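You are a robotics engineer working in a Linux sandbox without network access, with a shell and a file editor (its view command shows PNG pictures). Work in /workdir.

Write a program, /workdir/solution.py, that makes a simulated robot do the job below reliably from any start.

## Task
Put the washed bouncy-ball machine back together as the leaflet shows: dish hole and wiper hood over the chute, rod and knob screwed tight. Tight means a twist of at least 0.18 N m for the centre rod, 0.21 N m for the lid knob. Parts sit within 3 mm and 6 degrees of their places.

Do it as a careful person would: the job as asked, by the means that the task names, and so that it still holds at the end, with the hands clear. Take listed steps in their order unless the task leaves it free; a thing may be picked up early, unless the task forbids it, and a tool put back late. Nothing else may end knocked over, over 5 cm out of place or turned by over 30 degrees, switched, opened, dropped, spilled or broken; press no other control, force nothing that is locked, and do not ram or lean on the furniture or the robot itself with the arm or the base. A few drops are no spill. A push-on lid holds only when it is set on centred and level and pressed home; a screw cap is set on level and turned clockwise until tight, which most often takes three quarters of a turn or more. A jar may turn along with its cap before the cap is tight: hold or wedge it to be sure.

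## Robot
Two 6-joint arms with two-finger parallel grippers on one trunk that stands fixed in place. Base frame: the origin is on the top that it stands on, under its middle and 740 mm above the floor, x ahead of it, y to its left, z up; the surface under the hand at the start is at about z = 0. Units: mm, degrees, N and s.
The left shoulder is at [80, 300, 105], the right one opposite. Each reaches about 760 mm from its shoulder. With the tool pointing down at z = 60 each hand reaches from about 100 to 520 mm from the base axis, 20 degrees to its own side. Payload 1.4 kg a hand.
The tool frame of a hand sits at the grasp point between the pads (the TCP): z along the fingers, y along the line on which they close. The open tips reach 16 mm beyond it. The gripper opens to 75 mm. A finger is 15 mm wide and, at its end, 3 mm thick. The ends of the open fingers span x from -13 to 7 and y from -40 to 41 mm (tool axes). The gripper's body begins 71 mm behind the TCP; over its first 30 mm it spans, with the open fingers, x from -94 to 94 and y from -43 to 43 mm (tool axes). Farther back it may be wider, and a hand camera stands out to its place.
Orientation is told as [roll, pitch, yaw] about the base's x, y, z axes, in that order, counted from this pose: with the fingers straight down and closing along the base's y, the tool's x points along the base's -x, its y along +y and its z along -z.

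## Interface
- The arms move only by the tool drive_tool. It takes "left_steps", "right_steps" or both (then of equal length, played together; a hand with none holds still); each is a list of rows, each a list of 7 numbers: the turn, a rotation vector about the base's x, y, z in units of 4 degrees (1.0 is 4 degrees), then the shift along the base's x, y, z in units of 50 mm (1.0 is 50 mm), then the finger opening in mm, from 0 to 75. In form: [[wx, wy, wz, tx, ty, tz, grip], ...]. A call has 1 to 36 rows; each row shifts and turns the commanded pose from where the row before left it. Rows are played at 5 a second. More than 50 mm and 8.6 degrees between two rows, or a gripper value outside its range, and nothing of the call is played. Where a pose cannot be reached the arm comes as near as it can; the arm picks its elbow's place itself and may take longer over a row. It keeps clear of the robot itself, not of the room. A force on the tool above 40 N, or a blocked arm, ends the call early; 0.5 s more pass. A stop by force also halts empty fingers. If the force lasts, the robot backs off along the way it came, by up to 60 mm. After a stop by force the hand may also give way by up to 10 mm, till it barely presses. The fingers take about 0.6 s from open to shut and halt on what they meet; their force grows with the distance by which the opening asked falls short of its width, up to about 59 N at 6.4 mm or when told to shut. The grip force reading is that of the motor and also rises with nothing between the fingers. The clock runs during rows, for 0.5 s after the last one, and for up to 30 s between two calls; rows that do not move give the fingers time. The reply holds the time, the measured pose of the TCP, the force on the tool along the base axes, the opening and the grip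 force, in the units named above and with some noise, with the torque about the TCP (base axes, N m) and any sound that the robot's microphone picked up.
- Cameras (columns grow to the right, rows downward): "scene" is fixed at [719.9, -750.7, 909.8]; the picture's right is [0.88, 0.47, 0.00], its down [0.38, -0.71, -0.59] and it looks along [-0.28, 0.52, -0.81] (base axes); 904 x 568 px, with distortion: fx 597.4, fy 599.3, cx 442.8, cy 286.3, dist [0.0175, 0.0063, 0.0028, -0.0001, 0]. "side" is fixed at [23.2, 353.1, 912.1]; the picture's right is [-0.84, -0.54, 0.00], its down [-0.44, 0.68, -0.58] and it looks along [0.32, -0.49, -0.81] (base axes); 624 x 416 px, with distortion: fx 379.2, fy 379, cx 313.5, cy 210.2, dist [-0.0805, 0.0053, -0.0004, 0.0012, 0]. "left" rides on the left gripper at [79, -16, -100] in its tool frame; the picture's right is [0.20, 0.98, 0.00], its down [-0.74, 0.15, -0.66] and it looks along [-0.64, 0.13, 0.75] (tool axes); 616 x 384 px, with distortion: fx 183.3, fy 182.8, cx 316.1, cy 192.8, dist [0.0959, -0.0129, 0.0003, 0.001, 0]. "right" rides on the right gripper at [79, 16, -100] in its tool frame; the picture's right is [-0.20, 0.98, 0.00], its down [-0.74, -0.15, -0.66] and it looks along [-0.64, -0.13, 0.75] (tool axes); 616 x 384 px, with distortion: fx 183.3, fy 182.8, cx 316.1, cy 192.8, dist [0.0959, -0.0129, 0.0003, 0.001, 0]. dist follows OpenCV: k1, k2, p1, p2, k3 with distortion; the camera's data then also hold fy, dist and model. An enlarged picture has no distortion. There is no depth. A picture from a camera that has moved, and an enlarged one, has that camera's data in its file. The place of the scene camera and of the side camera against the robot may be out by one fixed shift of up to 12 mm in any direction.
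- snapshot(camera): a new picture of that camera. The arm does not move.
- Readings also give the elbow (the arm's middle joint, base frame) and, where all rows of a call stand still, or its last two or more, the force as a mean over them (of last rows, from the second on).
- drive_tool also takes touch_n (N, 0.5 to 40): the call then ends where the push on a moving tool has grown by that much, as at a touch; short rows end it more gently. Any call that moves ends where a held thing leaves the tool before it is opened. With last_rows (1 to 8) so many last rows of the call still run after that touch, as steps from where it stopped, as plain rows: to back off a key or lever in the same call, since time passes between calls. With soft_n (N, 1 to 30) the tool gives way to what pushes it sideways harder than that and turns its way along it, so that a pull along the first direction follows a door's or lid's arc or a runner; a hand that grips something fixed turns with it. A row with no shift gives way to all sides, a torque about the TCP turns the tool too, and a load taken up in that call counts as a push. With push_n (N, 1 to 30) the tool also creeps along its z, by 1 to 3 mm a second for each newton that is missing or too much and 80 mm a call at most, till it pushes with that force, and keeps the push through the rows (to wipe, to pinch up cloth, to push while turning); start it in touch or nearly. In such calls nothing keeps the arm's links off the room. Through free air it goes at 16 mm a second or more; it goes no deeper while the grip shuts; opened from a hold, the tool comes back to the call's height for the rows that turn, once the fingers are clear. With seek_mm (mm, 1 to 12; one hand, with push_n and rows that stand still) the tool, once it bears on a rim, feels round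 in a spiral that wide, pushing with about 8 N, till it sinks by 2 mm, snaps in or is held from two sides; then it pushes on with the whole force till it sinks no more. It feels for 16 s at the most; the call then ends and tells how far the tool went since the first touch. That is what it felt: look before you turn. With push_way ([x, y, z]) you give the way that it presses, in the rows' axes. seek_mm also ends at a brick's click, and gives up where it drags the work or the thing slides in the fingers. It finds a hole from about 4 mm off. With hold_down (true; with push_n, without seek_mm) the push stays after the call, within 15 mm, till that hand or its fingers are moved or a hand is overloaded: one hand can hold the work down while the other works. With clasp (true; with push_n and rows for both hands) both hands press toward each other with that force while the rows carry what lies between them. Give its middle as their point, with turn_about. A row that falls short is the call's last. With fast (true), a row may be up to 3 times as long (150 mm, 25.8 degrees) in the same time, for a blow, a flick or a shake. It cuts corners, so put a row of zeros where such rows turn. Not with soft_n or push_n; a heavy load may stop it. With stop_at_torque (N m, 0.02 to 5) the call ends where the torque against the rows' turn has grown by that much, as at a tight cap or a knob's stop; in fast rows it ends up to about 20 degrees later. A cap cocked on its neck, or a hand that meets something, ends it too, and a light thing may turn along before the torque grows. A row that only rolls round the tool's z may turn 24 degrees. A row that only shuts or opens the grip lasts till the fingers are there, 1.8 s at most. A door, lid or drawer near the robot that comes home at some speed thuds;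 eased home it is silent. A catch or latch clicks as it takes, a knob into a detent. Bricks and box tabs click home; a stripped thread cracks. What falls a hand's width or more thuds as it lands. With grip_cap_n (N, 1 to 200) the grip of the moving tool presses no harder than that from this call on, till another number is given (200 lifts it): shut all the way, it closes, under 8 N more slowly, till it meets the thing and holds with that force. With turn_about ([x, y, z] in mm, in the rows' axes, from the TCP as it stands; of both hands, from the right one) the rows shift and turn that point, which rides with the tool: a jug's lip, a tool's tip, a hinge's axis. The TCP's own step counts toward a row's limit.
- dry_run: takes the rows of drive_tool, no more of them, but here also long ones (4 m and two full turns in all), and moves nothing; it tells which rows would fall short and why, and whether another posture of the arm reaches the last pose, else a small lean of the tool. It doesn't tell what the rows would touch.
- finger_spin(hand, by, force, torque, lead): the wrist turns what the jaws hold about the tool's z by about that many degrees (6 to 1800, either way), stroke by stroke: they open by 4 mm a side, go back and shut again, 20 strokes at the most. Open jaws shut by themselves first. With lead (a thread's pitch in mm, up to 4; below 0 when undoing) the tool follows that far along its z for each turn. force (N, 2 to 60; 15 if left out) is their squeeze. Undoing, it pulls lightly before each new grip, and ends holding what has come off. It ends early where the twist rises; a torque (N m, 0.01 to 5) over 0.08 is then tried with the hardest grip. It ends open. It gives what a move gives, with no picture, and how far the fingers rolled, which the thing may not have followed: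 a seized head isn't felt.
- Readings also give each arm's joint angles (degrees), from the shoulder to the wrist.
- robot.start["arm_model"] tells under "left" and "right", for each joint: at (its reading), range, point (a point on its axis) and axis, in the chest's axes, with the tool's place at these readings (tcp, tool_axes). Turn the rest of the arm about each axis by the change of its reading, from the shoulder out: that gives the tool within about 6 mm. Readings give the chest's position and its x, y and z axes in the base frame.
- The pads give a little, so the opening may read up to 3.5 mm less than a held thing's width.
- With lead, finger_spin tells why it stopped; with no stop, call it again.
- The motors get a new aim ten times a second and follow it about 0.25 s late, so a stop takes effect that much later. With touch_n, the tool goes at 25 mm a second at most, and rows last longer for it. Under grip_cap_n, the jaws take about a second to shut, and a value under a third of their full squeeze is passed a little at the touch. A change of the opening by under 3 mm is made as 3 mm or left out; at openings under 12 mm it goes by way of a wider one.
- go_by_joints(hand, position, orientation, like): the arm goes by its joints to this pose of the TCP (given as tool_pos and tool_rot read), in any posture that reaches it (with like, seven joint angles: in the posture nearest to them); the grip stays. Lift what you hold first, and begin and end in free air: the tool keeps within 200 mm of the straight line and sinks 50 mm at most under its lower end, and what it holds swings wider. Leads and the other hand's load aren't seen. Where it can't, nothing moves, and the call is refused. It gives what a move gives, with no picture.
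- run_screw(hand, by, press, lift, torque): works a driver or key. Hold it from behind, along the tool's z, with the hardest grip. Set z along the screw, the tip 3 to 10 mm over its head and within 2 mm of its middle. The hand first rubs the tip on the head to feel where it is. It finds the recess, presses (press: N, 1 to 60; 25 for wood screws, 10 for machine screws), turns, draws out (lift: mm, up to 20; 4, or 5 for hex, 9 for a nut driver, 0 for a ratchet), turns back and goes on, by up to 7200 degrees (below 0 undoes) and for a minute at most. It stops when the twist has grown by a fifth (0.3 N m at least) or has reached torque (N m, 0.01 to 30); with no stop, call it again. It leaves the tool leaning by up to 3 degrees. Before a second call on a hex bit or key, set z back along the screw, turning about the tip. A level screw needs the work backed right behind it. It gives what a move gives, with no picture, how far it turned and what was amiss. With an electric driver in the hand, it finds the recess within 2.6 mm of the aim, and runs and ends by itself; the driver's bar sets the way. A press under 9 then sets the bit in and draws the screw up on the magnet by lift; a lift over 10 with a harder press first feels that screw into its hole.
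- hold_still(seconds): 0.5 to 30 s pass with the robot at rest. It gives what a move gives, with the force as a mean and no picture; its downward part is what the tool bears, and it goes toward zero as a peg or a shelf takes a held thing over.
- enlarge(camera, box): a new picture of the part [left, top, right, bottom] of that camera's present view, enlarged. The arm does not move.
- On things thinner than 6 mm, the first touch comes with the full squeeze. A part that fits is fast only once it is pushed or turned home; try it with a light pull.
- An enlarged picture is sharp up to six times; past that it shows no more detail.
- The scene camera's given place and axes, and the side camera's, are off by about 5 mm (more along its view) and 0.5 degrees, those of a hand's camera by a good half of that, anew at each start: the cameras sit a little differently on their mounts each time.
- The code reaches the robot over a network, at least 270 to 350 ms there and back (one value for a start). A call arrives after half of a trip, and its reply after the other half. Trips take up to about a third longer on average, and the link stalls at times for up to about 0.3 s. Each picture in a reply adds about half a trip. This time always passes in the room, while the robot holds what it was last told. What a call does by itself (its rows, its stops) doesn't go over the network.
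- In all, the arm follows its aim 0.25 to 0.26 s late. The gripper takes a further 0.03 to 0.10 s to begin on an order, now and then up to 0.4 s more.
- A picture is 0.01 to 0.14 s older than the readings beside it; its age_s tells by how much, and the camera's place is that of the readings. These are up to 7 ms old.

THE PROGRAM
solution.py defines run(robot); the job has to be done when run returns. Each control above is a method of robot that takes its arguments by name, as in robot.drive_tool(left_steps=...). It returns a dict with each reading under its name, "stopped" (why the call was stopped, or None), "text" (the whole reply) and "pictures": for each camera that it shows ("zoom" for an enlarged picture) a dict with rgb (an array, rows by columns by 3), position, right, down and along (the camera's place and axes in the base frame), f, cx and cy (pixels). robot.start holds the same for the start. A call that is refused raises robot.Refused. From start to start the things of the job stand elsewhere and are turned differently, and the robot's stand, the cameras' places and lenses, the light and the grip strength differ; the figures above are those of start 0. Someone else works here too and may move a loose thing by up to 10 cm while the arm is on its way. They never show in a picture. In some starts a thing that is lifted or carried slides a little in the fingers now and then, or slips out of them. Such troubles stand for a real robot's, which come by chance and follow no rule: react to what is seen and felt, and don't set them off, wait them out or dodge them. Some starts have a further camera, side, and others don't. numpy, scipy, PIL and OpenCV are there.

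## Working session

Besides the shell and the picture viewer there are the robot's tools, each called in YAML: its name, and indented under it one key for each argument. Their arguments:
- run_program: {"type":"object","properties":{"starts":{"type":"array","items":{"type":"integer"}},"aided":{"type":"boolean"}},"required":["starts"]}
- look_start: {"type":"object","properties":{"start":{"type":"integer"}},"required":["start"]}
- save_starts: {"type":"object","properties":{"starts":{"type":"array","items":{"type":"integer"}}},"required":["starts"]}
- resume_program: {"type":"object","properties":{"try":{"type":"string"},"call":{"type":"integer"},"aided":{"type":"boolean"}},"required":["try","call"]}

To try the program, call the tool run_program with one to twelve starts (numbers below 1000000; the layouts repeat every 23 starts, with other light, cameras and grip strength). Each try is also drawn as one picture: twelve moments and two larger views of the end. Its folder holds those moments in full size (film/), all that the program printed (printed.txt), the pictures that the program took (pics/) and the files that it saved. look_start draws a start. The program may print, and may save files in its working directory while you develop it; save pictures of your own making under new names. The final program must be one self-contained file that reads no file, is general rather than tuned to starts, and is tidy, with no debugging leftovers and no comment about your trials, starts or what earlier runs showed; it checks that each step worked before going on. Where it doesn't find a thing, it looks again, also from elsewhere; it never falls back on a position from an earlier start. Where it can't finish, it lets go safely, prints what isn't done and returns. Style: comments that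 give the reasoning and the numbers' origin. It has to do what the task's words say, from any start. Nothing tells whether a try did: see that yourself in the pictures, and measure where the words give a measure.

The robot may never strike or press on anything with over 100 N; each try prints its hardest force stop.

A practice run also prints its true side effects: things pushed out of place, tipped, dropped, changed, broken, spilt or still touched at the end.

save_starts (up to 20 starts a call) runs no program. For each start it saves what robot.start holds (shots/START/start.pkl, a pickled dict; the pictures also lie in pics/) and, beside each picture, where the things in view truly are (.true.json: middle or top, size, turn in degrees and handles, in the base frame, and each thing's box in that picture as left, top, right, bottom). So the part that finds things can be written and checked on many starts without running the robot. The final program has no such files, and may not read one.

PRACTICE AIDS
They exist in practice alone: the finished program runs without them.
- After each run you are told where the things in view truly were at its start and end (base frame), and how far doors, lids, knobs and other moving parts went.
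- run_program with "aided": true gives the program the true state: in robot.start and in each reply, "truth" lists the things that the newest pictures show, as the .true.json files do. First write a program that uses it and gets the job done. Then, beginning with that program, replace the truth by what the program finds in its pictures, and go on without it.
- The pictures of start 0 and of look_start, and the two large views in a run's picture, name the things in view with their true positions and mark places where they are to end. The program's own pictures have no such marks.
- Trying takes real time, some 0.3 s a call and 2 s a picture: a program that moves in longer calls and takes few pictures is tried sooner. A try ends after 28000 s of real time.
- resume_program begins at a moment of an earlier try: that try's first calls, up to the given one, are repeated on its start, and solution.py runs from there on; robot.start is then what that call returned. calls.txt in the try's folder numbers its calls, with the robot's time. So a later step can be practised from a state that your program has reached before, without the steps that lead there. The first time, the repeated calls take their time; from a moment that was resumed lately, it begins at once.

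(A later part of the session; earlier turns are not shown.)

```bash
cd /workdir; cat src/i_rig.py src/h_plan.py src/g_room.py
```

```text
# ---------------------------------------------------------------- the robot

class Trouble(Exception):
    """A step did not work out."""


class Moved(Trouble):
    """A thing was found in a new place, so the plan is out of date."""


def ease(count):
    return (1 - np.cos(np.pi * np.arange(1, count + 1) / count)) / 2


class Rig:
    """The arms and cameras. All poses that go in and out are true ones, not readings."""

    def __init__(self, robot):
        self.robot, self.belief, self.rng = robot, Belief(), np.random.default_rng(0)
        self.lenses, self.mounts = robot.start["pictures"], {side: [] for side in SIDES}
        self.aim = {side: tool_of(side, robot.start) for side in SIDES}
        self.lag = {side: np.zeros(6) for side in SIDES}
        self.held = None  # the leg under way, while its part is in the hand
        self.grip = {side: float(np.clip(robot.start[side + "_width"], 0, 75)) for side in SIDES}
        self.take(robot.start)
        for camera, picture in self.lenses.items():
            told = View(camera, picture).told
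            # The spreads are the mounting errors that the task names.
            if camera in SIDES:
                self.belief.add(camera + " eye", inv(self.aim[camera]) @ told, spread(0.2, 0.2, 3.2, 3.2), camera)
            else:
                self.belief.add(camera + " eye", told, spread(0.5, 0.5, 8, 8))

    def take(self, reply):
        self.reply = reply
        for side in SIDES:
            self.belief.read(side, solve_joints(side, tool_of(side, reply))[0])
            self.belief.shapes[side] = make_fingers(round(self.width(side)))

    def width(self, side):
        return self.reply[side + "_width"]

    def wrench(self, side):
        return np.r_[self.reply[side + "_wrist_torque"], self.reply[side + "_force"]]

    def holds(self, side):
        return self.held is not None and self.held.side == side

    def frames(self, side):
        return self.belief.linkage(side).frames(self.belief.q[side])

    def joints(self, side, T):
        q, room = self.belief.linkage(side).joints(T)
        if np.min(room) < 0:
            raise Trouble("out of the %s arm's reach" % side)
        return q

    # Rows count from the commanded pose (the aim), which the robot doesn't tell, so it is tracked here.

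    def aim_for(self, side, q, press=0.0):
        """The aim under which the arm rests at q, its load borne, or pressed down by that many N."""
        if self.holds(side):
            centre = chain(side, q)[6][:3, :3] @ apply(self.belief.value[self.held.name], self.held.part.shape.middle)
            force = UP * (self.held.part.weight - press)
            q = q + give(side, q, np.r_[np.cross(centre, force) / 1000, force])
        return twisted(chain(side, q)[6], self.lag[side])

    def note_lag(self, side):
        """At rest in free air: friction leaves the arm a little off its goal, so aim off by as much."""
        miss = twist_to(self.aim_for(side, self.belief.q[side]), self.aim[side])
        self.lag[side] = self.lag[side] + miss * (0.9 if norm(miss[3:]) > 2.5 else 0.6)

    def play(self, side, aims, **options):
        """Sends the aim through these poses, one a row. Returns why it was stopped, or None."""
        way = [self.aim[side]]
        for T in aims:
            start, d = way[-1], twist_to(way[-1], T)
            count = int(max(norm(d[:3]) / 8, norm(d[3:]) / 45)) + 1  # within the limits of a row
            way += [twisted(start, d * (k + 1) / count) for k in range(count)]
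        rows = [[*map(float, twist_to(a, b) / [4, 4, 4, 50, 50, 50]), self.grip[side]] for a, b in zip(way, way[1:])]
        for i in range(0, len(rows), 36):
            self.take(self.robot.drive_tool(**{side + "_steps": rows[i:i + 36]}, **options))
            self.aim[side] = way[min(i + 36, len(rows))]
            stopped = self.reply["stopped"] or ("out of reach" if "out of reach" in self.reply["text"] else None)
            if stopped:
                # The aim is then left about where the tool got to.
                self.aim[side] = self.aim_for(side, self.belief.q[side])
                return stopped
        return None

    def move(self, side, stretches, free=True, press=0.0, **options):
        """Goes through lists of joint angles, halting after each so that the lagging arm cuts no corner."""
        off, aims = twist_to(self.aim_for(side, self.belief.q[side], press), self.aim[side]), []
        for qs in stretches:
            aims += [twisted(self.aim_for(side, q, press), off * (1 - t)) for q, t in zip(qs, ease(len(qs)))]
            aims, off = aims + aims[-1:], np.zeros(6)
        stopped = self.play(side, aims, **options)
        if free and not stopped:
            self.note_lag(side)
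        return stopped

    def glide(self, side, *goals, pace=8.0, **options):
        """Straight lines through these poses, at about pace mm a row, easing in and out."""
        stretches = []
        for start, T in zip((self.belief.pose(side), *goals), goals):
            d = twist_to(start, T)
            shares = ease(int(max(norm(d[3:]) / pace, norm(d[:3]) / 4)) + 3)
            stretches.append(self.joints(side, np.array([twisted(start, d * t) for t in shares])))
        stopped = self.move(side, stretches, **options)
        if stopped:
            raise Trouble("the %s hand was stopped: %s" % (side, stopped))

    def follow(self, side, corners):
        """Straight lines in joint angles; slower with a load."""
        stretches = []
        for a, b in zip(corners, corners[1:]):
            fine = chain(side, np.linspace(a, b, 20))[6]
            rates = np.array([twist_to(A, B) for A, B in zip(fine, fine[1:])]) * 19
            rows = max(np.linalg.norm(rates[:, 3:], axis=1).max() / 28, np.linalg.norm(rates[:, :3], axis=1).max() / 4.8)
            stretches.append(a + np.outer(ease(int(rows * (1.4 if self.holds(side) else 1)) + 3), b - a))
        return self.move(side, stretches)

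    def set_grip(self, side, opening, **options):
        self.grip[side] = float(opening)
        self.play(side, [self.aim[side]] * 3, **options)

    def photo(self, camera, X=None):
        """An enlarged picture that holds the points X, or the whole view."""
        lens, belief = self.lenses[camera], self.belief
        size = np.array(lens["rgb"].shape[1::-1], float)
        low, high = np.zeros(2), size
        if X is not None:
            x = apply(inv(belief.pose(camera + " eye")), X)
            x = np.clip(x[:, :2] / np.maximum(x[:, 2:], 10), -1.5, 1.5)
            k1, k2 = lens.get("dist", (0, 0))[:2]
            r2 = (x * x).sum(1, keepdims=True)
            uv = np.clip(x * (1 + k1 * r2 + k2 * r2 ** 2) * lens["f"] + [lens["cx"], lens["cy"]], 0, size)
            half = np.clip(((uv.max(0) - uv.min(0) + 8) / size).max(), 1 / 6, 1) * size / 2
            middle = np.clip((uv.max(0) + uv.min(0)) / 2, half, size - half)
            low, high = middle - half, middle + half
        reply = self.robot.enlarge(camera=camera, box=[int(round(v)) for v in (*low, *high)])
        view = View(camera + " eye", reply["pictures"]["zoom"])
        if camera in SIDES:
            # The arm creeps on a little after its last reading, which the picture's pose tells.
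            self.mounts[camera].append(inv(tool_of(camera, self.reply)) @ view.told)
            belief.read(camera, solve_joints(camera, view.told @ inv(np.mean(self.mounts[camera], 0)))[0])
        return self.masked(view)

    def masked(self, view):
        """Tells a view where it was taken from and what the robot hides in it."""
        view.T, balls = self.belief.pose(view.camera), [TRUNK + [0, 0, 0, 4]]
        for side in SIDES:
            frames = self.frames(side)
            balls += [carried(frames[k], b) for k, b in {**LINK_BALLS, 6: hand_balls(side, 75)[2 * len(FINGER):]}.items()]
        balls = np.vstack(balls)
        view.arms = balls[np.linalg.norm(balls[:, :3] - view.T[:3, 3], axis=1) > balls[:, 3] + 65]  # not the camera's bracket
        return view


# ---------------------------------------------------------------- grasps

LIFT = 40  # mm that a hand goes straight up or down next to a part


class Grasp:
    """The tool's pose in a part's frame, closing on a level line and leaning about that line."""

    def __init__(self, x, y, low, bearing, width, cost, lean, top):
        R = turn(UP * (bearing - 90)) @ turn([0, -lean, 0]) @ TOOL_DOWN
        tip = min(R[2] @ (7, 0, 16), R[2] @ (-3, 0, 16))
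        self.T = pose(R, (x - 9 * R[0, 2], y - 9 * R[1, 2], low - tip))
        self.low, self.width, self.lean, self.cost = low, width, lean, cost + abs(lean - 5) / 30
        self.wide, self.loose = min(75.0, width + 18), max(13.0, width + 7)
        # The empty hand comes and goes from above, but from the side where the part stands far above it.
        self.away = UP * LIFT if top - low < 30 else UP * 20 - 45 * unit(R[:, 2] * [1, 1, 0])

    def off(self, share):
        return shifted(self.T, self.away * share)


class Part:
    """seat: its place in the foot's frame. fold: in how many ways round it fits. weight: in N.

    over: the height above the seat at which it clears the machine. gates: the heights at which it
    enters a narrow place on the way down. sites: where the fingers may close, as (x, y, height of
    the fingertips, bearing of the closing line, width, cost). A screw's seat is where its thread
    begins; thread is how far it goes down from there, and tight the twist (N m) that it needs.
    """

    def __init__(self, name, seat, fold, weight, over, gates, sites, thread=0.0, tight=None):
        self.name, self.shape, self.seat, self.fold, self.weight = name, SHAPES[name], flat(*seat), fold, weight
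        self.over, self.gates, self.sites, self.thread, self.tight = over, gates, sites, thread, tight
        self.turns = np.array([flat(0, 0, 0, 360 * k / fold) for k in range(fold)])

    def grasps(self):
        """Those that the open hand can reach without touching the part."""
        flips = (0,) if self.fold % 2 == 0 and all(s[:2] == (0, 0) for s in self.sites) else (0, 180)
        grasps = [Grasp(x, y, low, bearing + flip, width, cost, lean, self.shape.high[2])
                  for x, y, low, bearing, width, cost in self.sites
                  for flip in flips for lean in (-30, -20, -10, 0, 10, 20, 28, 36, 44, 52, 60, 68, 76, 84)]
        way = lambda g: np.array([g.off(share) for share in (0, 0.2, 0.5, 1)])
        return [g for g in grasps if min(gap_to(self.shape, np.eye(4), carried(way(g), hand_balls(side, g.loose + 2))).min()
                                         for side in SIDES) > 0.5]


def round_sites(radius, low, width, count, cost=0.0):
    angles = np.arange(count) * (360 if radius else 180) / count
    return [(radius * np.cos(np.radians(a)), radius * np.sin(np.radians(a)), low, a, width, cost) for a in angles]


ROUND = 24  # a round part is tried every 15 degrees
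PITCH = 1.0  # mm that the M6 threads go down in a turn
FIRST_TURN = 30  # degrees by which a screw is turned into its thread before it is let go
PARTS = {part.name: part for part in (
    Part("foot", (0, 0, 0), 1, 8.0, 0, (), round_sites(0, 105, 14, 12) + round_sites(0, 75, 14, 12, 0.5)),
    Part("cup", (0, 29, 12), 2, 0.2, 30, (7,),
         [(0, 0, 17, 0, 56, 0), (0, 0, 24, 0, 56, 0.3), (0, 6, 24, 0, 56, 0.6), (0, 12.5, 25, 90, 2.8, 1),
          (0, 0, 22, 90, 27.8, 0), (17, 0, 22, 90, 27.8, 0.6), (-17, 0, 22, 90, 27.8, 0.6)]),
    Part("chute", (0, -44.6, 12), 1, 0.6, 30, (7,),
         [(0, 5, 12, 0, 38, 0), (0, 0, 21, 0, 38, 0.3), (0, -10, 17, 0, 38, 0.6), (0, -30.75, 8, 90, 2.5, 2),
          (0, 0, 6, 90, 64, 1)]),
    Part("body", (0, 0, 12), 1, 3.0, 168, (33, 12),
         both(lambda s: (54.3 * s, 0, 76, 0, 3.4, 0)) + [(0, 54.3, 76, 90, 3.4, 0)]
         + both(lambda s: (54.3 * s, 25, 82, 0, 3.4, 1.5)) + both(lambda s: (54.3 * s, -25, 82, 0, 3.4, 1.5))),
    Part("mechanism", (0, -55.5, 56), 1, 1.7, 80, (56,), [(0, 1.45, 45.5, 90, 12.1, 0.5), (0, 1.45, 39, 90, 12.1, 0)]),
    Part("dish", (0, 0, 105), 1, 1.4, 85, (59, 7), round_sites(57, 13, 9.1, 16)),
    Part("wheel", (0, 0, 116), 1, 0.8, 72, (48, 13), round_sites(0, 14, 28, 12)),
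    Part("wiper", (0, 0, 130), 1, 0.2, 50, (23, 12),
         [(0, 0, 11, 0, 26, 0), (0, 0, 15, 0, 26, 0.5), (0, 0, 15.5, 90, 26, 1.5), (0, -32, 4, 0, 44, 1.5)]),
    Part("rod", (0, 0, 159.5), ROUND, 0.9, 34, (4.5,),
         [(0, 0, 4, 0, 26, 0), (0, 0, 25, 0, 8, 0.5), (0, 0, 45, 0, 8, 1), (0, 0, 70, 0, 8, 1.5)], 6.5, 0.18),
    Part("globe", (0, 0, 131), ROUND, 1.1, 152, (12,), [(55, 0, 82, 0, 4, 0), (55, 0, 87, 0, 4, 1.5), (55, 0, 91, 0, 4, 3)]),
    Part("lid", (0, 0, 224), ROUND, 1.0, 64, (44, 6), [(0, 0, 20.5, 0, 36, 0)]),
    Part("knob", (0, 0, 260), ROUND, 0.5, 36, (8,), [(0, 0, 7, 0, 31.4, 0)], 4, 0.21),
)}


class Stand:
    """A part standing at T: what each grasp costs there, with the hand going straight up by lift
    and turning clockwise by sweep. space(side, opening) gives the room to move in."""

    def __init__(self, part, T, linkages, space, lift=LIFT, sweep=0, opening="wide"):
        self.part, self.T, self.space, self.opening, self.checked = part, T, space, opening, {}
        way = [flat(0, 0, h) for h in np.linspace(0, lift, 4)] + [flat(0, 0, 0, -a) for a in range(sweep, 0, -25)]
        tools = T @ part.turns[:, None] @ np.array([[step @ g.T for step in way] + [g.off(1)] for g in part.grasps])[:, None]
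        self.q, self.bound = {}, {}
        for side in SIDES:
            self.q[side], room = linkages[side].joints(tools)
            room = room.min(-1)
            self.bound[side] = np.where(room > 4, np.maximum(0, 14 - room) / 4, np.inf)

    def least(self, side):
        return self.bound[side].min(1)

    def best(self, side, g):
        """(cost, way round) of a grasp, once the room it needs has been checked."""
        if (side, g) not in self.checked:
            best, space = (np.inf, 0), self.space(side, getattr(self.part.grasps[g], self.opening))
            for k in np.argsort(self.bound[side][g]):
                if self.bound[side][g, k] >= best[0] - 0.2:
                    break
                gap = space.gap(self.q[side][g, k], 12).min()
                if gap > 1:
                    best = min(best, (self.bound[side][g, k] + max(0, 9 - gap) / 4 + max(0, 3.5 - gap), k))
            self.checked[side, g] = best
        return self.checked[side, g]

    def costs(self):
        return {side: np.array([self.best(side, g)[0] for g in range(len(self.part.grasps))]) for side in SIDES}

    def choose(self, before, limit=np.inf):
        """The cheapest (cost, side, grasp) here, given what each grasp has cost before."""
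        best = None
        for bound, side, g in sorted((c, side, g) for side in SIDES for g, c in enumerate(before[side] + self.least(side))):
            if bound >= limit:
                break
            cost = before[side][g] + self.best(side, g)[0]
            if cost < limit:
                limit, best = cost, (cost, side, g)
        return best

    def place(self, side, g):
        """The turn of the part under which that grasp is best."""
        return self.part.turns[self.best(side, g)[1]]


class Leg:
    """One carry: the arm, the grasp, how the part is turned for it at either end, and the spot
    on the table where it goes (None for its seat)."""

    def __init__(self, part, cost, side, g, take, put, spot):
        self.part, self.side, self.g, self.take, self.put, self.spot = part, side, g, take, put, spot
        self.name, self.grasp, self.cost = part.name, part.grasps[g], cost


# ---------------------------------------------------------------- keeping clear
# The robot is taken as balls (x, y, z, radius), sized from enlarged pictures of it.

def ball_row(a, b, radius, count):
    return np.c_[np.linspace(a, b, count), np.full(count, float(radius))]


def finger_balls():
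    """One finger, its gripping face at y = 0. Rows: z, x of the slanted back edge, thickness."""
    rows = ((14, -6, 3.5), (10.5, -9.5, 4), (7, -13, 4.5), (3, -17, 5), (-2, -22, 6), (-7, -27, 7), (-13, -33, 9),
            (-20, -41, 11), (-29, -51, 15), (-40, -64, 20), (-54, -94, 23))
    return np.vstack([ball_row((7.5 - t / 2, t / 2, z), (back + t / 2, t / 2, z), 0.55 * t,
                               int((7.5 - back - t) / (0.85 * t)) + 2) for z, back, t in rows])


FINGER = finger_balls()
LINK_BALLS = {
    1: ball_row((0, 0, 0), (0, 0, 264), 43, 9),
    2: np.vstack([ball_row((-10, 0, 10), (-50, 0, 50), 50, 2), ball_row((-60, 0, 90), (-60, 0, 245), 38, 5)]),
    3: np.array([[-35.0, 0, 30, 38], [-65, 0, 74, 44]]),
    4: ball_row((0, 0, -5), (0, 0, 20), 35, 2),
}
CAMERA_Y = {"left": -17.0, "right": 17.0}


def hand_balls(side, width):
    palm = [ball_row((-80, y, -74), (-13, y, -74), 14, 5) for y in (-30, -10, 10, 30)]
    y = CAMERA_Y[side]
    bulk = np.vstack(palm + [ball_row((-44, 0, -98), (-44, 0, -130), 31, 3), [[-82, 0, -95, 19]],
                             ball_row((-8, 0.3 * y, -120), (70, y, -113), 6.5, 10), [[86, y, -109, 16]]])
    # Only the fingers are known to the millimetre.
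    return np.vstack([(FINGER + [0, width / 2, 0, 0]) * [1, s, 1, 1] for s in (1, -1)] + [bulk + [0, 0, 0, 2]])


def cover(shape, gap=14.0):
    """Small balls all over a shape's surface."""
    if not hasattr(shape, "balls"):
        grid = np.stack(np.meshgrid(*[np.linspace(a, b, int((b - a) / 4) + 2)
                                      for a, b in zip(shape.low, shape.high)]), -1).reshape(-1, 3)
        pts = np.vstack([shape.pts, grid[np.abs(shape.distance(grid)) < 2]])
        pts = pts[np.unique(np.floor(pts / gap), axis=0, return_index=True)[1]]
        shape.balls = np.c_[pts, np.full(len(pts), 3.0)]
    return shape.balls


def carried(T, balls):
    """Balls moved by poses (..., 4, 4)."""
    centres = balls[:, :3] @ np.swapaxes(T[..., :3, :3], -1, -2) + T[..., None, :3, 3]
    return np.concatenate([centres, np.broadcast_to(balls[:, 3:], centres.shape[:-1] + (1,))], -1)


def gap_to(shape, T, balls, enough=40.0):
    """Least distance from each set of balls (..., n, 4) to a shape; exact only below enough."""
    X = (balls[..., :3] - T[:3, 3]) @ T[:3, :3]
    d = (np.abs(X - shape.middle) - (shape.high - shape.low) / 2).max(-1) - balls[..., 3]
    near = d < enough
    if near.any():
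        d[near] = shape.distance(X[near]) - balls[..., 3][near]
    return d.min(-1)


def gap_between(a, b):
    d = np.linalg.norm(a[..., :, None, :3] - b[..., None, :, :3], axis=-1) - a[..., :, None, 3] - b[..., None, :, 3]
    return d.min((-1, -2))


def wide_hand(side):
    """The hand as the robot's own check against itself takes it, mapped out with dry runs."""
    return np.array([[80, CAMERA_Y[side], -120, 20], [-53, 0, -97, 78]]
                    + [b for s in (1, -1) for b in ([-3, 41 * s, -11, 16], [-10, 32 * s, -68, 36])], float)


def arm_balls(side, frames):
    return np.concatenate([carried(frames[k], b) for k, b in {**LINK_BALLS, 6: wide_hand(side)}.items()], -2)


@functools.lru_cache(None)
def pillar(radius, top):
    return Shape([Lathe([(0, 0), (radius, 0), (radius, top), (0, top)])])


# The camera mast stands on the base's origin and leans back; each arm stands on a short pillar and a plate.
FIXTURES = {"mast": (Shape(pillar(48, 110).solids + [box(-400, 25, -28, 28, 0, 900)]), np.eye(4), 5),
            **{side + " base": (Shape(pillar(48, 140).solids + [box(-36, 36, -100, 100, 0, 65)]), flat(*BASE[side][:2]), 3)
               for side in SIDES}}
TRUNK = np.vstack([ball_row((-21, 0, 0), (-21, 0, 600), 15, 20)] + [ball_row(b * [1, 1, 0], b + 4 * UP, 57, 4) for b in BASE.values()])


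class Space:
    """Where one arm may be, given the things in the room, its grip and what it carries."""

    def __init__(self, linkage, things, width, other=None, load=None):
        """things: {name: (shape, pose, extra distance)}; other: the other arm's balls; load: (shape, pose in hand)."""
        self.side, self.frames, self.things = linkage.side, linkage.frames, {**FIXTURES, **things}
        self.hand, self.other, self.load = hand_balls(self.side, width), other, load
        if load is not None:
            self.hand = np.vstack([self.hand, carried(load[1], cover(load[0]))])

    def gap(self, q, enough=40.0):
        """Least distance to anything, for joint angles (..., 6)."""
        q = np.atleast_2d(q)
        frames = self.frames(q)
        hand = carried(frames[6], self.hand)
        links = {k: carried(frames[k], b) for k, b in LINK_BALLS.items()}
        wrist = np.concatenate([hand, links[3], links[4]], -2)
        whole = np.concatenate([wrist, links[1], links[2]], -2)
        # With the wrist right over the first joint, the arm would whip round.
        d = np.minimum((wrist[..., 2] - wrist[..., 3]).min(-1), ((frames[4] - frames[0])[:, :3, 3] * frames[0][:, :3, 0]).sum(-1) - 45)
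        low, high = (whole[..., :3] - whole[..., 3:]).min(-2), (whole[..., :3] + whole[..., 3:]).max(-2)
        for name, (shape, T, pad) in self.things.items():
            corners = apply(T, shape.corners)
            near = ((low < corners.max(0) + enough + pad) & (high > corners.min(0) - enough - pad)).all(-1)
            if near.any():
                balls = wrist if name == self.side + " base" or name.endswith(" zone") else whole
                d[near] = np.minimum(d[near], gap_to(shape, T, balls[near], enough + pad) - pad)
        wide = carried(frames[6], wide_hand(self.side))
        d = np.minimum(d, np.minimum(gap_between(wide, links[1]), gap_between(wide, TRUNK)) - 3)
        if self.other is not None:
            outer = np.concatenate([hand[:, 2 * len(FINGER)::2], arm_balls(self.side, frames)], -2)
            d = np.minimum(d, gap_between(outer, self.other) - 5)
        return d

    def free_line(self, a, b, margin):
        """Is the straight way in joint angles free? margin(q) is the distance to be kept at q."""
        sweep = np.abs(b - a) @ [9, 9, 7, 4.5, 3.5, 2.5]  # mm that a degree of each joint moves the hand, at most
        q = np.linspace(a, b, int(sweep / 14) + 2)
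        for part in (q[2::5], q):
            if len(part) and (self.gap(part) < margin(part)).any():
                return False
            if self.load is not None and ((self.frames(part)[6] @ self.load[1])[:, 2, 2] < self.upright).any():
                return False
        return True

    def route(self, a, b, rng, keep=25.0):
        """Joint angles of the corners of a free way from a to b, or None."""
        ends = np.array([a, b])
        end_gap, end_at = self.gap(ends), self.frames(ends)[6][:, :3, 3]
        if self.load is not None:
            self.upright = min(0.8, (self.frames(ends)[6] @ self.load[1])[:, 2, 2].min() - 0.05)

        def margin(q):
            # Near either end the way may be as tight as that end is.
            far = np.linalg.norm(self.frames(q)[6][:, None, :3, 3] - end_at, axis=-1)
            return np.minimum(keep, (np.minimum(0.8 * end_gap, end_gap - 1) + 0.12 * far).min(-1))

        if self.free_line(a, b, margin):
            return [a, b]
        # Two trees of free lines, grown from the ends toward samples round the straight way, till they meet.
        length = lambda d: np.abs(d) @ [1, 1, 0.8, 0.5, 0.4, 0.25]
        low, high = JOINT_RANGE[self.side]
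        trees = [[[a]], [[b]]]
        for wide in np.repeat([12, 25, 45], 2):
            via = a + rng.uniform(-0.1, 1.1, (150, 1)) * (b - a) + rng.normal(size=(150, 6)) * wide * [0.7, 1, 1, 1, 0.8, 0.8]
            via = np.clip(via, low + [4, 50, 35, 4, 4, 4], high - 4)
            via = via[self.gap(via) > keep + 5]
            for v in sorted(via, key=lambda v: length(v - a) + length(v - b))[:25]:
                ways = []
                for tree in trees:
                    tries = sorted(tree[1:], key=lambda way: length(way[-1] - v))[:1]
                    way = next((way for way in tree[:1] + tries if self.free_line(way[-1], v, margin)), None)
                    if way is not None:
                        tree.append(way + [v])
                        ways.append(way)
                if len(ways) == 2:
                    return ways[0] + [v] + ways[1][::-1]
        return None
```

```bash
cd /workdir; cat dbg.py mk.py mock.py truthinit.py prog_aided.py plantest.py pt.py
```

```text
# ---- debugging wrapper (never part of the final program)
import pickle, time, traceback, os
np.set_printoptions(precision=2, suppress=True, linewidth=200)
LOG = open('log.txt', 'w')
def log(*a):
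    print(*a, file=LOG, flush=True)
class Spy:
    def __init__(self, robot, n=0):
        self._r, self.n, self.truth, self.start, self.t = robot, n, {}, robot.start, 0
        self.Refused = robot.Refused
        self._note(robot.start)
    def _note(self, r):
        for t in r.get('truth', []): self.truth[NAMES.get(t['name'], t['name'])] = dict(t, n=self.n)
        self.t = r.get('t', self.t)
    def __getattr__(self, k):
        f = getattr(self._r, k)
        def g(**kw):
            r = f(**kw); self.n += 1; self._note(r)
            if k != 'enlarge':
                s = 'left' if 'left_steps' in kw or kw.get('hand') == 'left' else 'right'
                log('  #%d t%.0f %s %s n%d %s' % (self.n, self.t, k[:4], s[0], len(kw.get(s + '_steps', ())), {a: b for a, b in kw.items() if 'steps' not in a} or ''),
                    r.get(s + '_tool_pos'), 'F', r.get(s + '_force'), 'M', r.get(s + '_wrist_torque'), 'w', r.get(s + '_width'), r.get('stopped') or '', r.get('sound') or '')
                extra = [l for l in r['text'].split('\n') if l.strip() and not l.startswith(('left_', 'right_', 'chest', 't:', 'truth')) and 'joints allow' not in l and 'every row is in' not in l]
                if extra: log('     TEXT', ' | '.join(extra)[:400])
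            return r
        return g
def true_err(job, n):
    t = job.robot.truth.get(n)
    if t is None or t['n'] != job.robot.n or n not in SHAPES: return ''
    T = job.belief.pose(n); c = apply(T, SHAPES[n].middle)
    return 'err%s yaw%.1f tilt%.1f/%.1f' % (np.round(c - t['centre'], 1), wrap(yaw_of(T) - t['yaw'], 360 / PARTS[n].fold if n in PARTS else 360), tilt_of(T), t.get('tilt', 0))
def true_seat(job, n):
    t, f = job.robot.truth.get(n), job.robot.truth.get('foot')
    if t is None or f is None: return ''
    F = truth_pose(f); S = F @ raised(PARTS[n].seat, -PARTS[n].thread * (n in job.machine))
    d = F[:3, :3].T @ (np.array(t['centre']) - apply(S, SHAPES[n].middle))
    return 'TRUE %s yaw %.0f tilt %.0f (#%d)' % (np.round(d, 1), wrap(t['yaw'] - f['yaw'], 360 / PARTS[n].fold), t.get('tilt', 0), t['n'])
SAVE = dict(pics=True, views=False)
_see = Scout.see
_fitted = Belief.fitted
LAST = {}
def fitted(self, views, names):
    trial, sights = _fitted(self, views, names)
    LAST.update({s.thing: (s.match, len(s.pts)) for s in sights}); return trial, sights
Belief.fitted = fitted
def see(self, v, names, *a, **k):
    before = self.belief.copy(); t0 = time.process_time(); LAST.clear()
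    if SAVE['views']:
        os.makedirs('v', exist_ok=True)
        b = before.copy(); b.shapes = {n: (None if n in SHAPES else s) for n, s in b.shapes.items()}
        open('v/%04d.pkl' % self.robot.n, 'wb').write(dumb((b, [dict(vars(v), smooth=None, fields={})], names, self.robot.truth)))
    out = _see(self, v, names, *a, **k)
    wide = k.get('keep') is False
    rel = true_seat(self, self.held.name) if self.held and 'foot' in names and not wide else ''
    if rel:
        d = twist_to(self.held.part.seat @ self.held.put, self.belief.pose(self.held.name, 'foot')); rel += ' BELIEF %s' % np.round(d[[3, 4, 5, 2, 0, 1]], 1)
    log(' see #%d %s %.1fs' % (self.robot.n, v.camera[:-4], time.process_time() - t0),
        '; '.join('%s%s %.2f/%d%s' % (n[:4], {True: '', False: '!!', None: '?'}[s], *LAST.get(n, (0, 0)), ' ' + true_err(self, n) if i < 1 and not rel and not wide else '') for i, (n, s) in enumerate(out.items()) if (not wide and (i == 0 or s is not None)) or s is False or (s and LAST[n][0] < .5)), rel)
    if SAVE['pics']:
        os.makedirs('o', exist_ok=True)
        im = np.clip(v.rgb[..., ::-1] * 1.0, 0, 255).astype(np.uint8)
        for b, col in ((before, (0, 0, 255)), (self.belief, (0, 255, 255))):
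            for n in names:
                pts, _ = b.outline(v, n, 200)
                for u in v.project(apply(b.pose(n), pts))[0]:
                    cv2.circle(im, (int(u[0] * 16), int(u[1] * 16)), 9, col, -1, cv2.LINE_AA, 4)
        cv2.imwrite('o/%04d.jpg' % self.robot.n, im, [1, 85])
    return out
Scout.see = see
def traced(name):
    f = getattr(Job, name)
    def g(self, *a, **k):
        log('>> %s #%d' % (name, self.robot.n), *[getattr(x, 'name', None) or (x if isinstance(x, str) else '') for x in a])
        try: r = f(self, *a, **k)
        except Trouble as e:
            if not getattr(e, 'told', 0): log('!! TROUBLE in %s: %r' % (name, e)); e.told = 1
            raise
        if isinstance(r, Leg): log('   leg', r.side, 'lean', r.grasp.lean, 'low', r.grasp.low, 'w', r.grasp.width, 'to', 'seat' if r.spot is None else r.spot[:2, 3])
        elif name == 'plan_screw': log('   sweep', r[0], r[1].side, 'lean', r[1].grasp.lean)
        elif r is not None and name != 'plan': log('<< %s' % name, r)
        if name in ('insert', 'release', 'tighten'): log('  ', a[0].name, true_seat(self, a[0].name))
        return r
    setattr(Job, name, g)
for _n in ('plan', 'pick', 'insert', 'release', 'put_down', 'tighten', 'plan_screw', 'survey', 'find', 'check', 'sway', 'approach', 'recover'):
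    if hasattr(Job, _n): traced(_n)
def report(job, name):
    job.photo('scene' if name not in job.robot.truth else [s for s in SIDES if np.abs(job.belief.q[s] - folded(s)).max() > 6][0]); t, f = job.robot.truth[name], job.robot.truth['foot']
    log('   TRUTH', t['centre'], t['yaw'], t['tilt'], t['foot_top_z'], f['centre'], f['yaw'], 'wiper', job.robot.truth['wiper']['yaw'], 'belief z %.1f' % job.belief.value[name][2, 3])
Job.report = report
_play = Rig.play
def play(self, side, aims, **k):
    r = _play(self, side, aims, **k)
    if not r and SAVE.get('lag'): log('       lag', np.round(twist_to(self.aim[side], tool_of(side, self.reply)), 1))
    return r
Rig.play = play
def save_state(job, tag):
    keep = {k: v for k, v in vars(job).items() if k != 'robot'}
    if job.held: keep['held'] = copy.copy(job.held); keep['held'].part = None
    b = keep['belief'] = job.belief.copy()
    b.shapes = {n: (None if n in SHAPES else s) for n, s in b.shapes.items()}
    pickle.dump((job.robot.n, job.robot.truth, dumb(keep)), open('state_%s.pkl' % tag, 'wb'))
    log('== state %s at call %d' % (tag, job.robot.n))
class _P(pickle.Pickler):
    def reducer_override(self, o):
        if type(o).__name__ in ('Belief', 'Shape', 'Hull', 'Lathe', 'Leg', 'Grasp', 'View'): return (dict, ({'__cls': type(o).__name__, **vars(o)},))
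        return NotImplemented
def dumb(o):
    import io
    f = io.BytesIO(); _P(f).dump(o); return f.getvalue()
def undumb(o):
    if isinstance(o, dict):
        d = {k: undumb(v) for k, v in o.items()}
        if '__cls' in d:
            x = object.__new__(globals()[d.pop('__cls')]); x.__dict__.update(d); return x
        return d
    if isinstance(o, list): return [undumb(v) for v in o]
    if isinstance(o, tuple): return tuple(undumb(v) for v in o)
    return o
def load_state(robot, path):
    n, truth, keep = pickle.load(open(path, 'rb'))
    job = object.__new__(Job); job.__dict__.update(undumb(pickle.loads(keep)))
    job.belief.shapes = {n: SHAPES.get(n, s) for n, s in job.belief.shapes.items()}
    if job.held: job.held.part = PARTS[job.held.name]
    if robot is not None:
        job.robot = Spy(robot, n); job.robot.truth = {**truth, **job.robot.truth}
    return job

LAGS = []
_note_lag = Rig.note_lag
def note_lag(self, side):
    held = self.held.name if self.holds(side) else None
    LAGS.append((self.robot.n, side, self.aim[side], self.belief.q[side], held, held and self.belief.value[held], self.wrench(side), self.lag[side]))
    pickle.dump(LAGS, open('lags.pkl', 'wb'))
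    return _note_lag(self, side)
Rig.note_lag = note_lag
START = int(os.getcwd().split('start')[-1]) if 'start' in os.getcwd() else -1
def truth_find(self, name):
    log('>> FIND(truth)', name)
    for cam in self.lenses: self.photo(cam)
    T = truth_pose(self.robot.truth[name]); log('   moved by', (T - self.belief.pose(name))[:2, 3])
    self.belief.add(name, T, spread(.03, 2, 2, .1))
import sys,dev
src=dev.load(*'abcdefghijklmnop')
if len(sys.argv)>1: src+=open('/workdir/truthinit.py').read()+open('/workdir/dbg.py').read()+open(sys.argv[1]).read()
compile(src,'solution.py','exec')
open('/workdir/solution.py','w').write(src)
print(len(src.split('\n')),'lines')
"""Crash test: python3 mock.py START  -- runs solution.py against a perfect blind robot."""
import sys,os,pickle,json,glob,numpy as np
os.makedirs('/tmp/mock',exist_ok=True); os.chdir('/tmp/mock')
G={'__name__':'solution'}; exec(compile(open('/workdir/solution.py').read(),'solution.py','exec'),G)
S=int(sys.argv[1])
class Robot:
    class Refused(Exception): pass
    def __init__(s):
        s.start=pickle.load(open(f'/workdir/shots/{S}/start.pkl','rb')); tr={}
        for f in glob.glob(f'/workdir/shots/{S}/pics/*.true.json'):
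            for t in json.load(open(f))['things']: tr[t['name']]=t
        s.start['truth']=list(tr.values()); s.r={k:v for k,v in s.start.items() if k not in('pictures','truth')}; s.r.update(stopped=None,text='')
        s.T={x:G['tool_of'](x,s.r) for x in G['SIDES']}
        s.told={c:G['View'](c,p).told for c,p in s.start['pictures'].items()}
        s.m={x:G['inv'](s.T[x])@s.told[x] for x in G['SIDES']}
    def drive_tool(s,**k):
        for x in G['SIDES']:
            rows=k.get(x+'_steps')
            if not rows: continue
            assert len(rows)<=36
            for r in rows:
                d=np.array(r[:6])*[4,4,4,50,50,50]
                assert np.linalg.norm(d[:3])<8.6 and np.linalg.norm(d[3:])<50,d
                s.T[x]=G['twisted'](s.T[x],d,s.T[x][:3,3]+k.get('turn_about',0))
            s.r[x+'_tool_pos']=list(s.T[x][:3,3].round(1)); s.r[x+'_tool_rot']=list(G['Rotation'].from_matrix(s.T[x][:3,:3]@G['TOOL_DOWN']).as_euler('xyz',degrees=True).round(1))
            s.r[x+'_width']=rows[-1][6] or G['HELD'][0]; s.r['t']+=len(rows)/5+.8
        return dict(s.r)
    def hold_still(s,**k): return dict(s.r)
    def enlarge(s,camera,box):
        p=s.start['pictures'][camera]; T=s.T[camera]@s.m[camera] if camera in s.m else s.told[camera]
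        h,w=p['rgb'].shape[:2]; z=w/(box[2]-box[0]); assert box[2]>box[0] and box[3]>box[1] and box[0]>=0 and box[2]<=w and box[3]<=h,box
        return {'pictures':{'zoom':dict(rgb=np.full((h,w,3),128,np.uint8),f=p['f']*z,cx=(p['cx']-box[0])*z,cy=(p['cy']-box[1])*z,position=T[:3,3],right=T[:3,0],down=T[:3,1],along=T[:3,2])},'text':''}
G['HELD']=[0]
_pick=G['Job'].pick
def pick(self,leg,*a,**k):
    G['HELD'][0]=leg.grasp.width-1; return _pick(self,leg,*a,**k)
G['Job'].pick=pick
G['SAVE']['pics']=False
G['SEEN']=G['SURE']=-1
G['run'](Robot())
NAMES={'machine foot':'foot','coin cup':'cup','ball chute':'chute','machine body':'body','coin mechanism':'mechanism','hopper dish':'dish','pocket wheel':'wheel','wiper plate':'wiper','clear globe':'globe','machine lid':'lid','centre rod':'rod','lid knob':'knob','ball machine leaflet':'leaflet','sealed jar of bouncy balls':'jar'}
def truth_pose(t):
    n=NAMES.get(t['name']); return flat(*t['centre'][:2],0,t['yaw'])@flat(0,{'foot':8,'wiper':4.6}.get(n,0))
def init_truth(job,truth):
    b=job.belief
    for t in truth:
        n=NAMES.get(t['name']); T=truth_pose(t)
        if n not in SHAPES: continue
        b.add(n,T,spread(.03,1.5 if n not in('rod','globe','lid','knob','jar') else .01,1.5,.1)); b.shapes[n]=SHAPES[n]
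    job.note_table()
START = int(os.getcwd().split('start')[-1]) if 'start' in os.getcwd() else -1
def truth_find(self, name):
    log('>> FIND(truth)', name)
    for cam in self.lenses: self.photo(cam)
    t = self.robot.truth[name]; T = truth_pose(t); log('   moved by', (T - self.belief.pose(name))[:3, 3], t)
    if t['tilt'] > 3 or t['foot_top_z'][0] > 3: raise RuntimeError('tumbled ' + name)
    self.belief.add(name, T, spread(.03, 2, 2, .1)); self.belief.shapes[name] = SHAPES[name]

Scout.find = truth_find
def collect(job):
    data = []
    def shoot(cam, boxes):
        h, w = job.lenses[cam]['rgb'].shape[:2]
        for b in boxes:
            box = [int(round(v)) for v in np.array(b) * [w, h, w, h]]
            p = dict(job.robot.enlarge(camera=cam, box=box)['pictures']['zoom']); p['rgb'] = cv2.imencode('.png', p['rgb'])[1]
            data.append((cam, box, p, {k: v for k, v in job.reply.items() if k not in ('pictures', 'truth')}))
    tiles = lambda rows: [(0, 0, 1, 1)] + [(i / 3, j / 3, (i + 1) / 3, (j + 1) / 3) for j in range(rows) for i in range(3)]
    for cam in job.lenses:
        if cam not in SIDES: shoot(cam, tiles(3))
    for side in SIDES:
        for out in (45, 0, -50):
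            job.follow(side, [job.belief.q[side], folded(side, out, PEERING)])
            shoot(side, tiles(2))
        job.follow(side, [job.belief.q[side], folded(side)])
    pickle.dump((data, job.robot.truth), open('survey.pkl', 'wb'))

def calibrate(job):
    for cam in job.lenses:
        if cam not in SIDES: job.see(job.photo(cam), sorted(job.loose(), key=lambda n: -job.in_sight(cam, [n])))
    for side in SIDES:
        job.look(side, [side])
        for out in (20, -35):
            job.travel(side, folded(side, out, PEERING))
            job.see(job.photo(side), sorted(job.loose(), key=lambda n: -job.in_sight(side, [n])))
        job.travel(side, folded(side))


def run(robot):
    spy = Spy(robot)
    SAVE['views'] = True
    job = Job(spy)
    try:
        job.wake()
        if 35 <= START <= 45: collect(job)
        else:
            for cam in job.lenses: job.photo(cam)
        init_truth(job, spy.truth.values())
        calibrate(job)
        save_state(job, 'start')
        for name, part in list(PARTS.items())[1:]:
            job.install(part)
            save_state(job, name)
        for side in SIDES: job.park(side)
    except Exception:
        log(traceback.format_exc()); print('ERR', traceback.format_exc().split('\n')[-2][-100:])
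exec(open('pt.py').read())
for S in eval(os.environ.get('S','range(23)')):
    j=job_at(S); line='%2d'%S; t=time.time()
    if set(PARTS)-set(j.belief.at): print(S,'missing'); continue
    if not os.environ.get('NOFOOT'):
        leg=j.plan_foot()
        if leg:
            d=twist_to(j.belief.pose('foot'),leg.spot); line+=' FOOT %s%d by %.0f/%.0f to %s'%(leg.side[0],leg.grasp.lean,norm(d[3:]),d[2],np.r_[leg.spot[:2,3],yaw_of(leg.spot)].round()); j.belief.value['foot']=leg.spot
    tot=0
    for n,p in list(PARTS.items())[1:]:
        line+=' %s:'%n[:2]
        for k in range(3):
            try: leg=j.plan(p)
            except Trouble:
                th=j.things([n]); c=lambda s:min(v.min() for v in s.costs().values())
                line+='--(%.0f,%.0f)'%(c(j.stand(p,j.belief.pose(n),th)),c(j.seat_stand(p,j.belief.pose('foot'),th))); break
            line+='%s%d'%(leg.side[0],leg.grasp.lean)+('/%.0f'%leg.cost if leg.cost>4.5 else ''); tot+=leg.cost*(k==0)
            if leg.spot is None: break
            j.belief.value[n]=leg.spot; line+='>'
        j.belief.add(n,raised(p.seat,-p.thread),spread(1,1,1,1),'foot'); j.machine.append(n)
        if p.tight:
            try: sw,leg=j.plan_screw(p); line+='[%d]'%sw
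            except Trouble: line+='[--]'
    print(line,'=%.0f'%tot,'%.0fs'%(time.time()-t),flush=True)
import dev,pickle,json,glob,time,os
exec(dev.load(*'abcdefghijklmnop')); exec(open('truthinit.py').read())
np.set_printoptions(precision=1,suppress=True,linewidth=200)
class R: pass
def job_at(S,name=None):
    r=R(); r.start=pickle.load(open(f'shots/{S}/start.pkl','rb'))
    tr={t['name']:t for f in glob.glob(f'shots/{S}/pics/*.true.json') for t in json.load(open(f))['things']}
    j=Job(r); init_truth(j,tr.values())
    for n,p in list(PARTS.items())[1:]:
        if n==name or name is None: break
        j.belief.add(n,p.seat,spread(1,1,1,1),'foot'); j.machine.append(n)
    return j
def desc(g): return '(%.0f,%.0f,z%g b%.0f l%d)'%(*(g.T[:2,3]+9*g.T[:2,2]),g.low,np.degrees(np.arctan2(g.T[1,1],g.T[0,1])),g.lean)
def why(j,st,side,g,k):
    sp=st.space(side,getattr(st.part.grasps[g],st.opening)); q=st.q[side][g,k]; full=sp.things; out={}
    sp.things={}; out['self/table']=sp.gap(q).min()
    for n in full:
        sp.things={n:full[n]}; d=sp.gap(q).min()
        if d<out['self/table']: out[n]=d
    sp.things=full
    return {n:round(d) for n,d in out.items() if d<=2}
def show(S,name,which='both'):
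    j=job_at(S,name); p=PARTS[name]; th=j.things([name]); print('==',S,name,j.belief.pose(name)[:2,3],round(yaw_of(j.belief.pose(name))),'foot',j.belief.pose('foot')[:2,3],round(yaw_of(j.belief.pose('foot'))),'spots',len(j.free_spots(p,th)))
    for lab,st in (('here',j.stand(p,j.belief.pose(name),th)),('seat',j.seat_stand(p,j.belief.pose('foot'),th))):
        if which not in('both',lab): continue
        ok=[(round(c,1),s[0]+desc(p.grasps[g])) for s,cs in st.costs().items() for g,c in enumerate(cs) if np.isfinite(c)]
        print(lab,len(ok),*[o[1] for o in sorted(ok)[:9]])
        if not ok:
            bad=[(s[0]+desc(p.grasps[g]),why(j,st,s,g,k)) for s in SIDES for g,k in zip(*np.nonzero(np.isfinite(st.bound[s])))]
            for b in sorted(bad,key=lambda b:-min(b[1].values()))[:5]: print('    ',*b)
```

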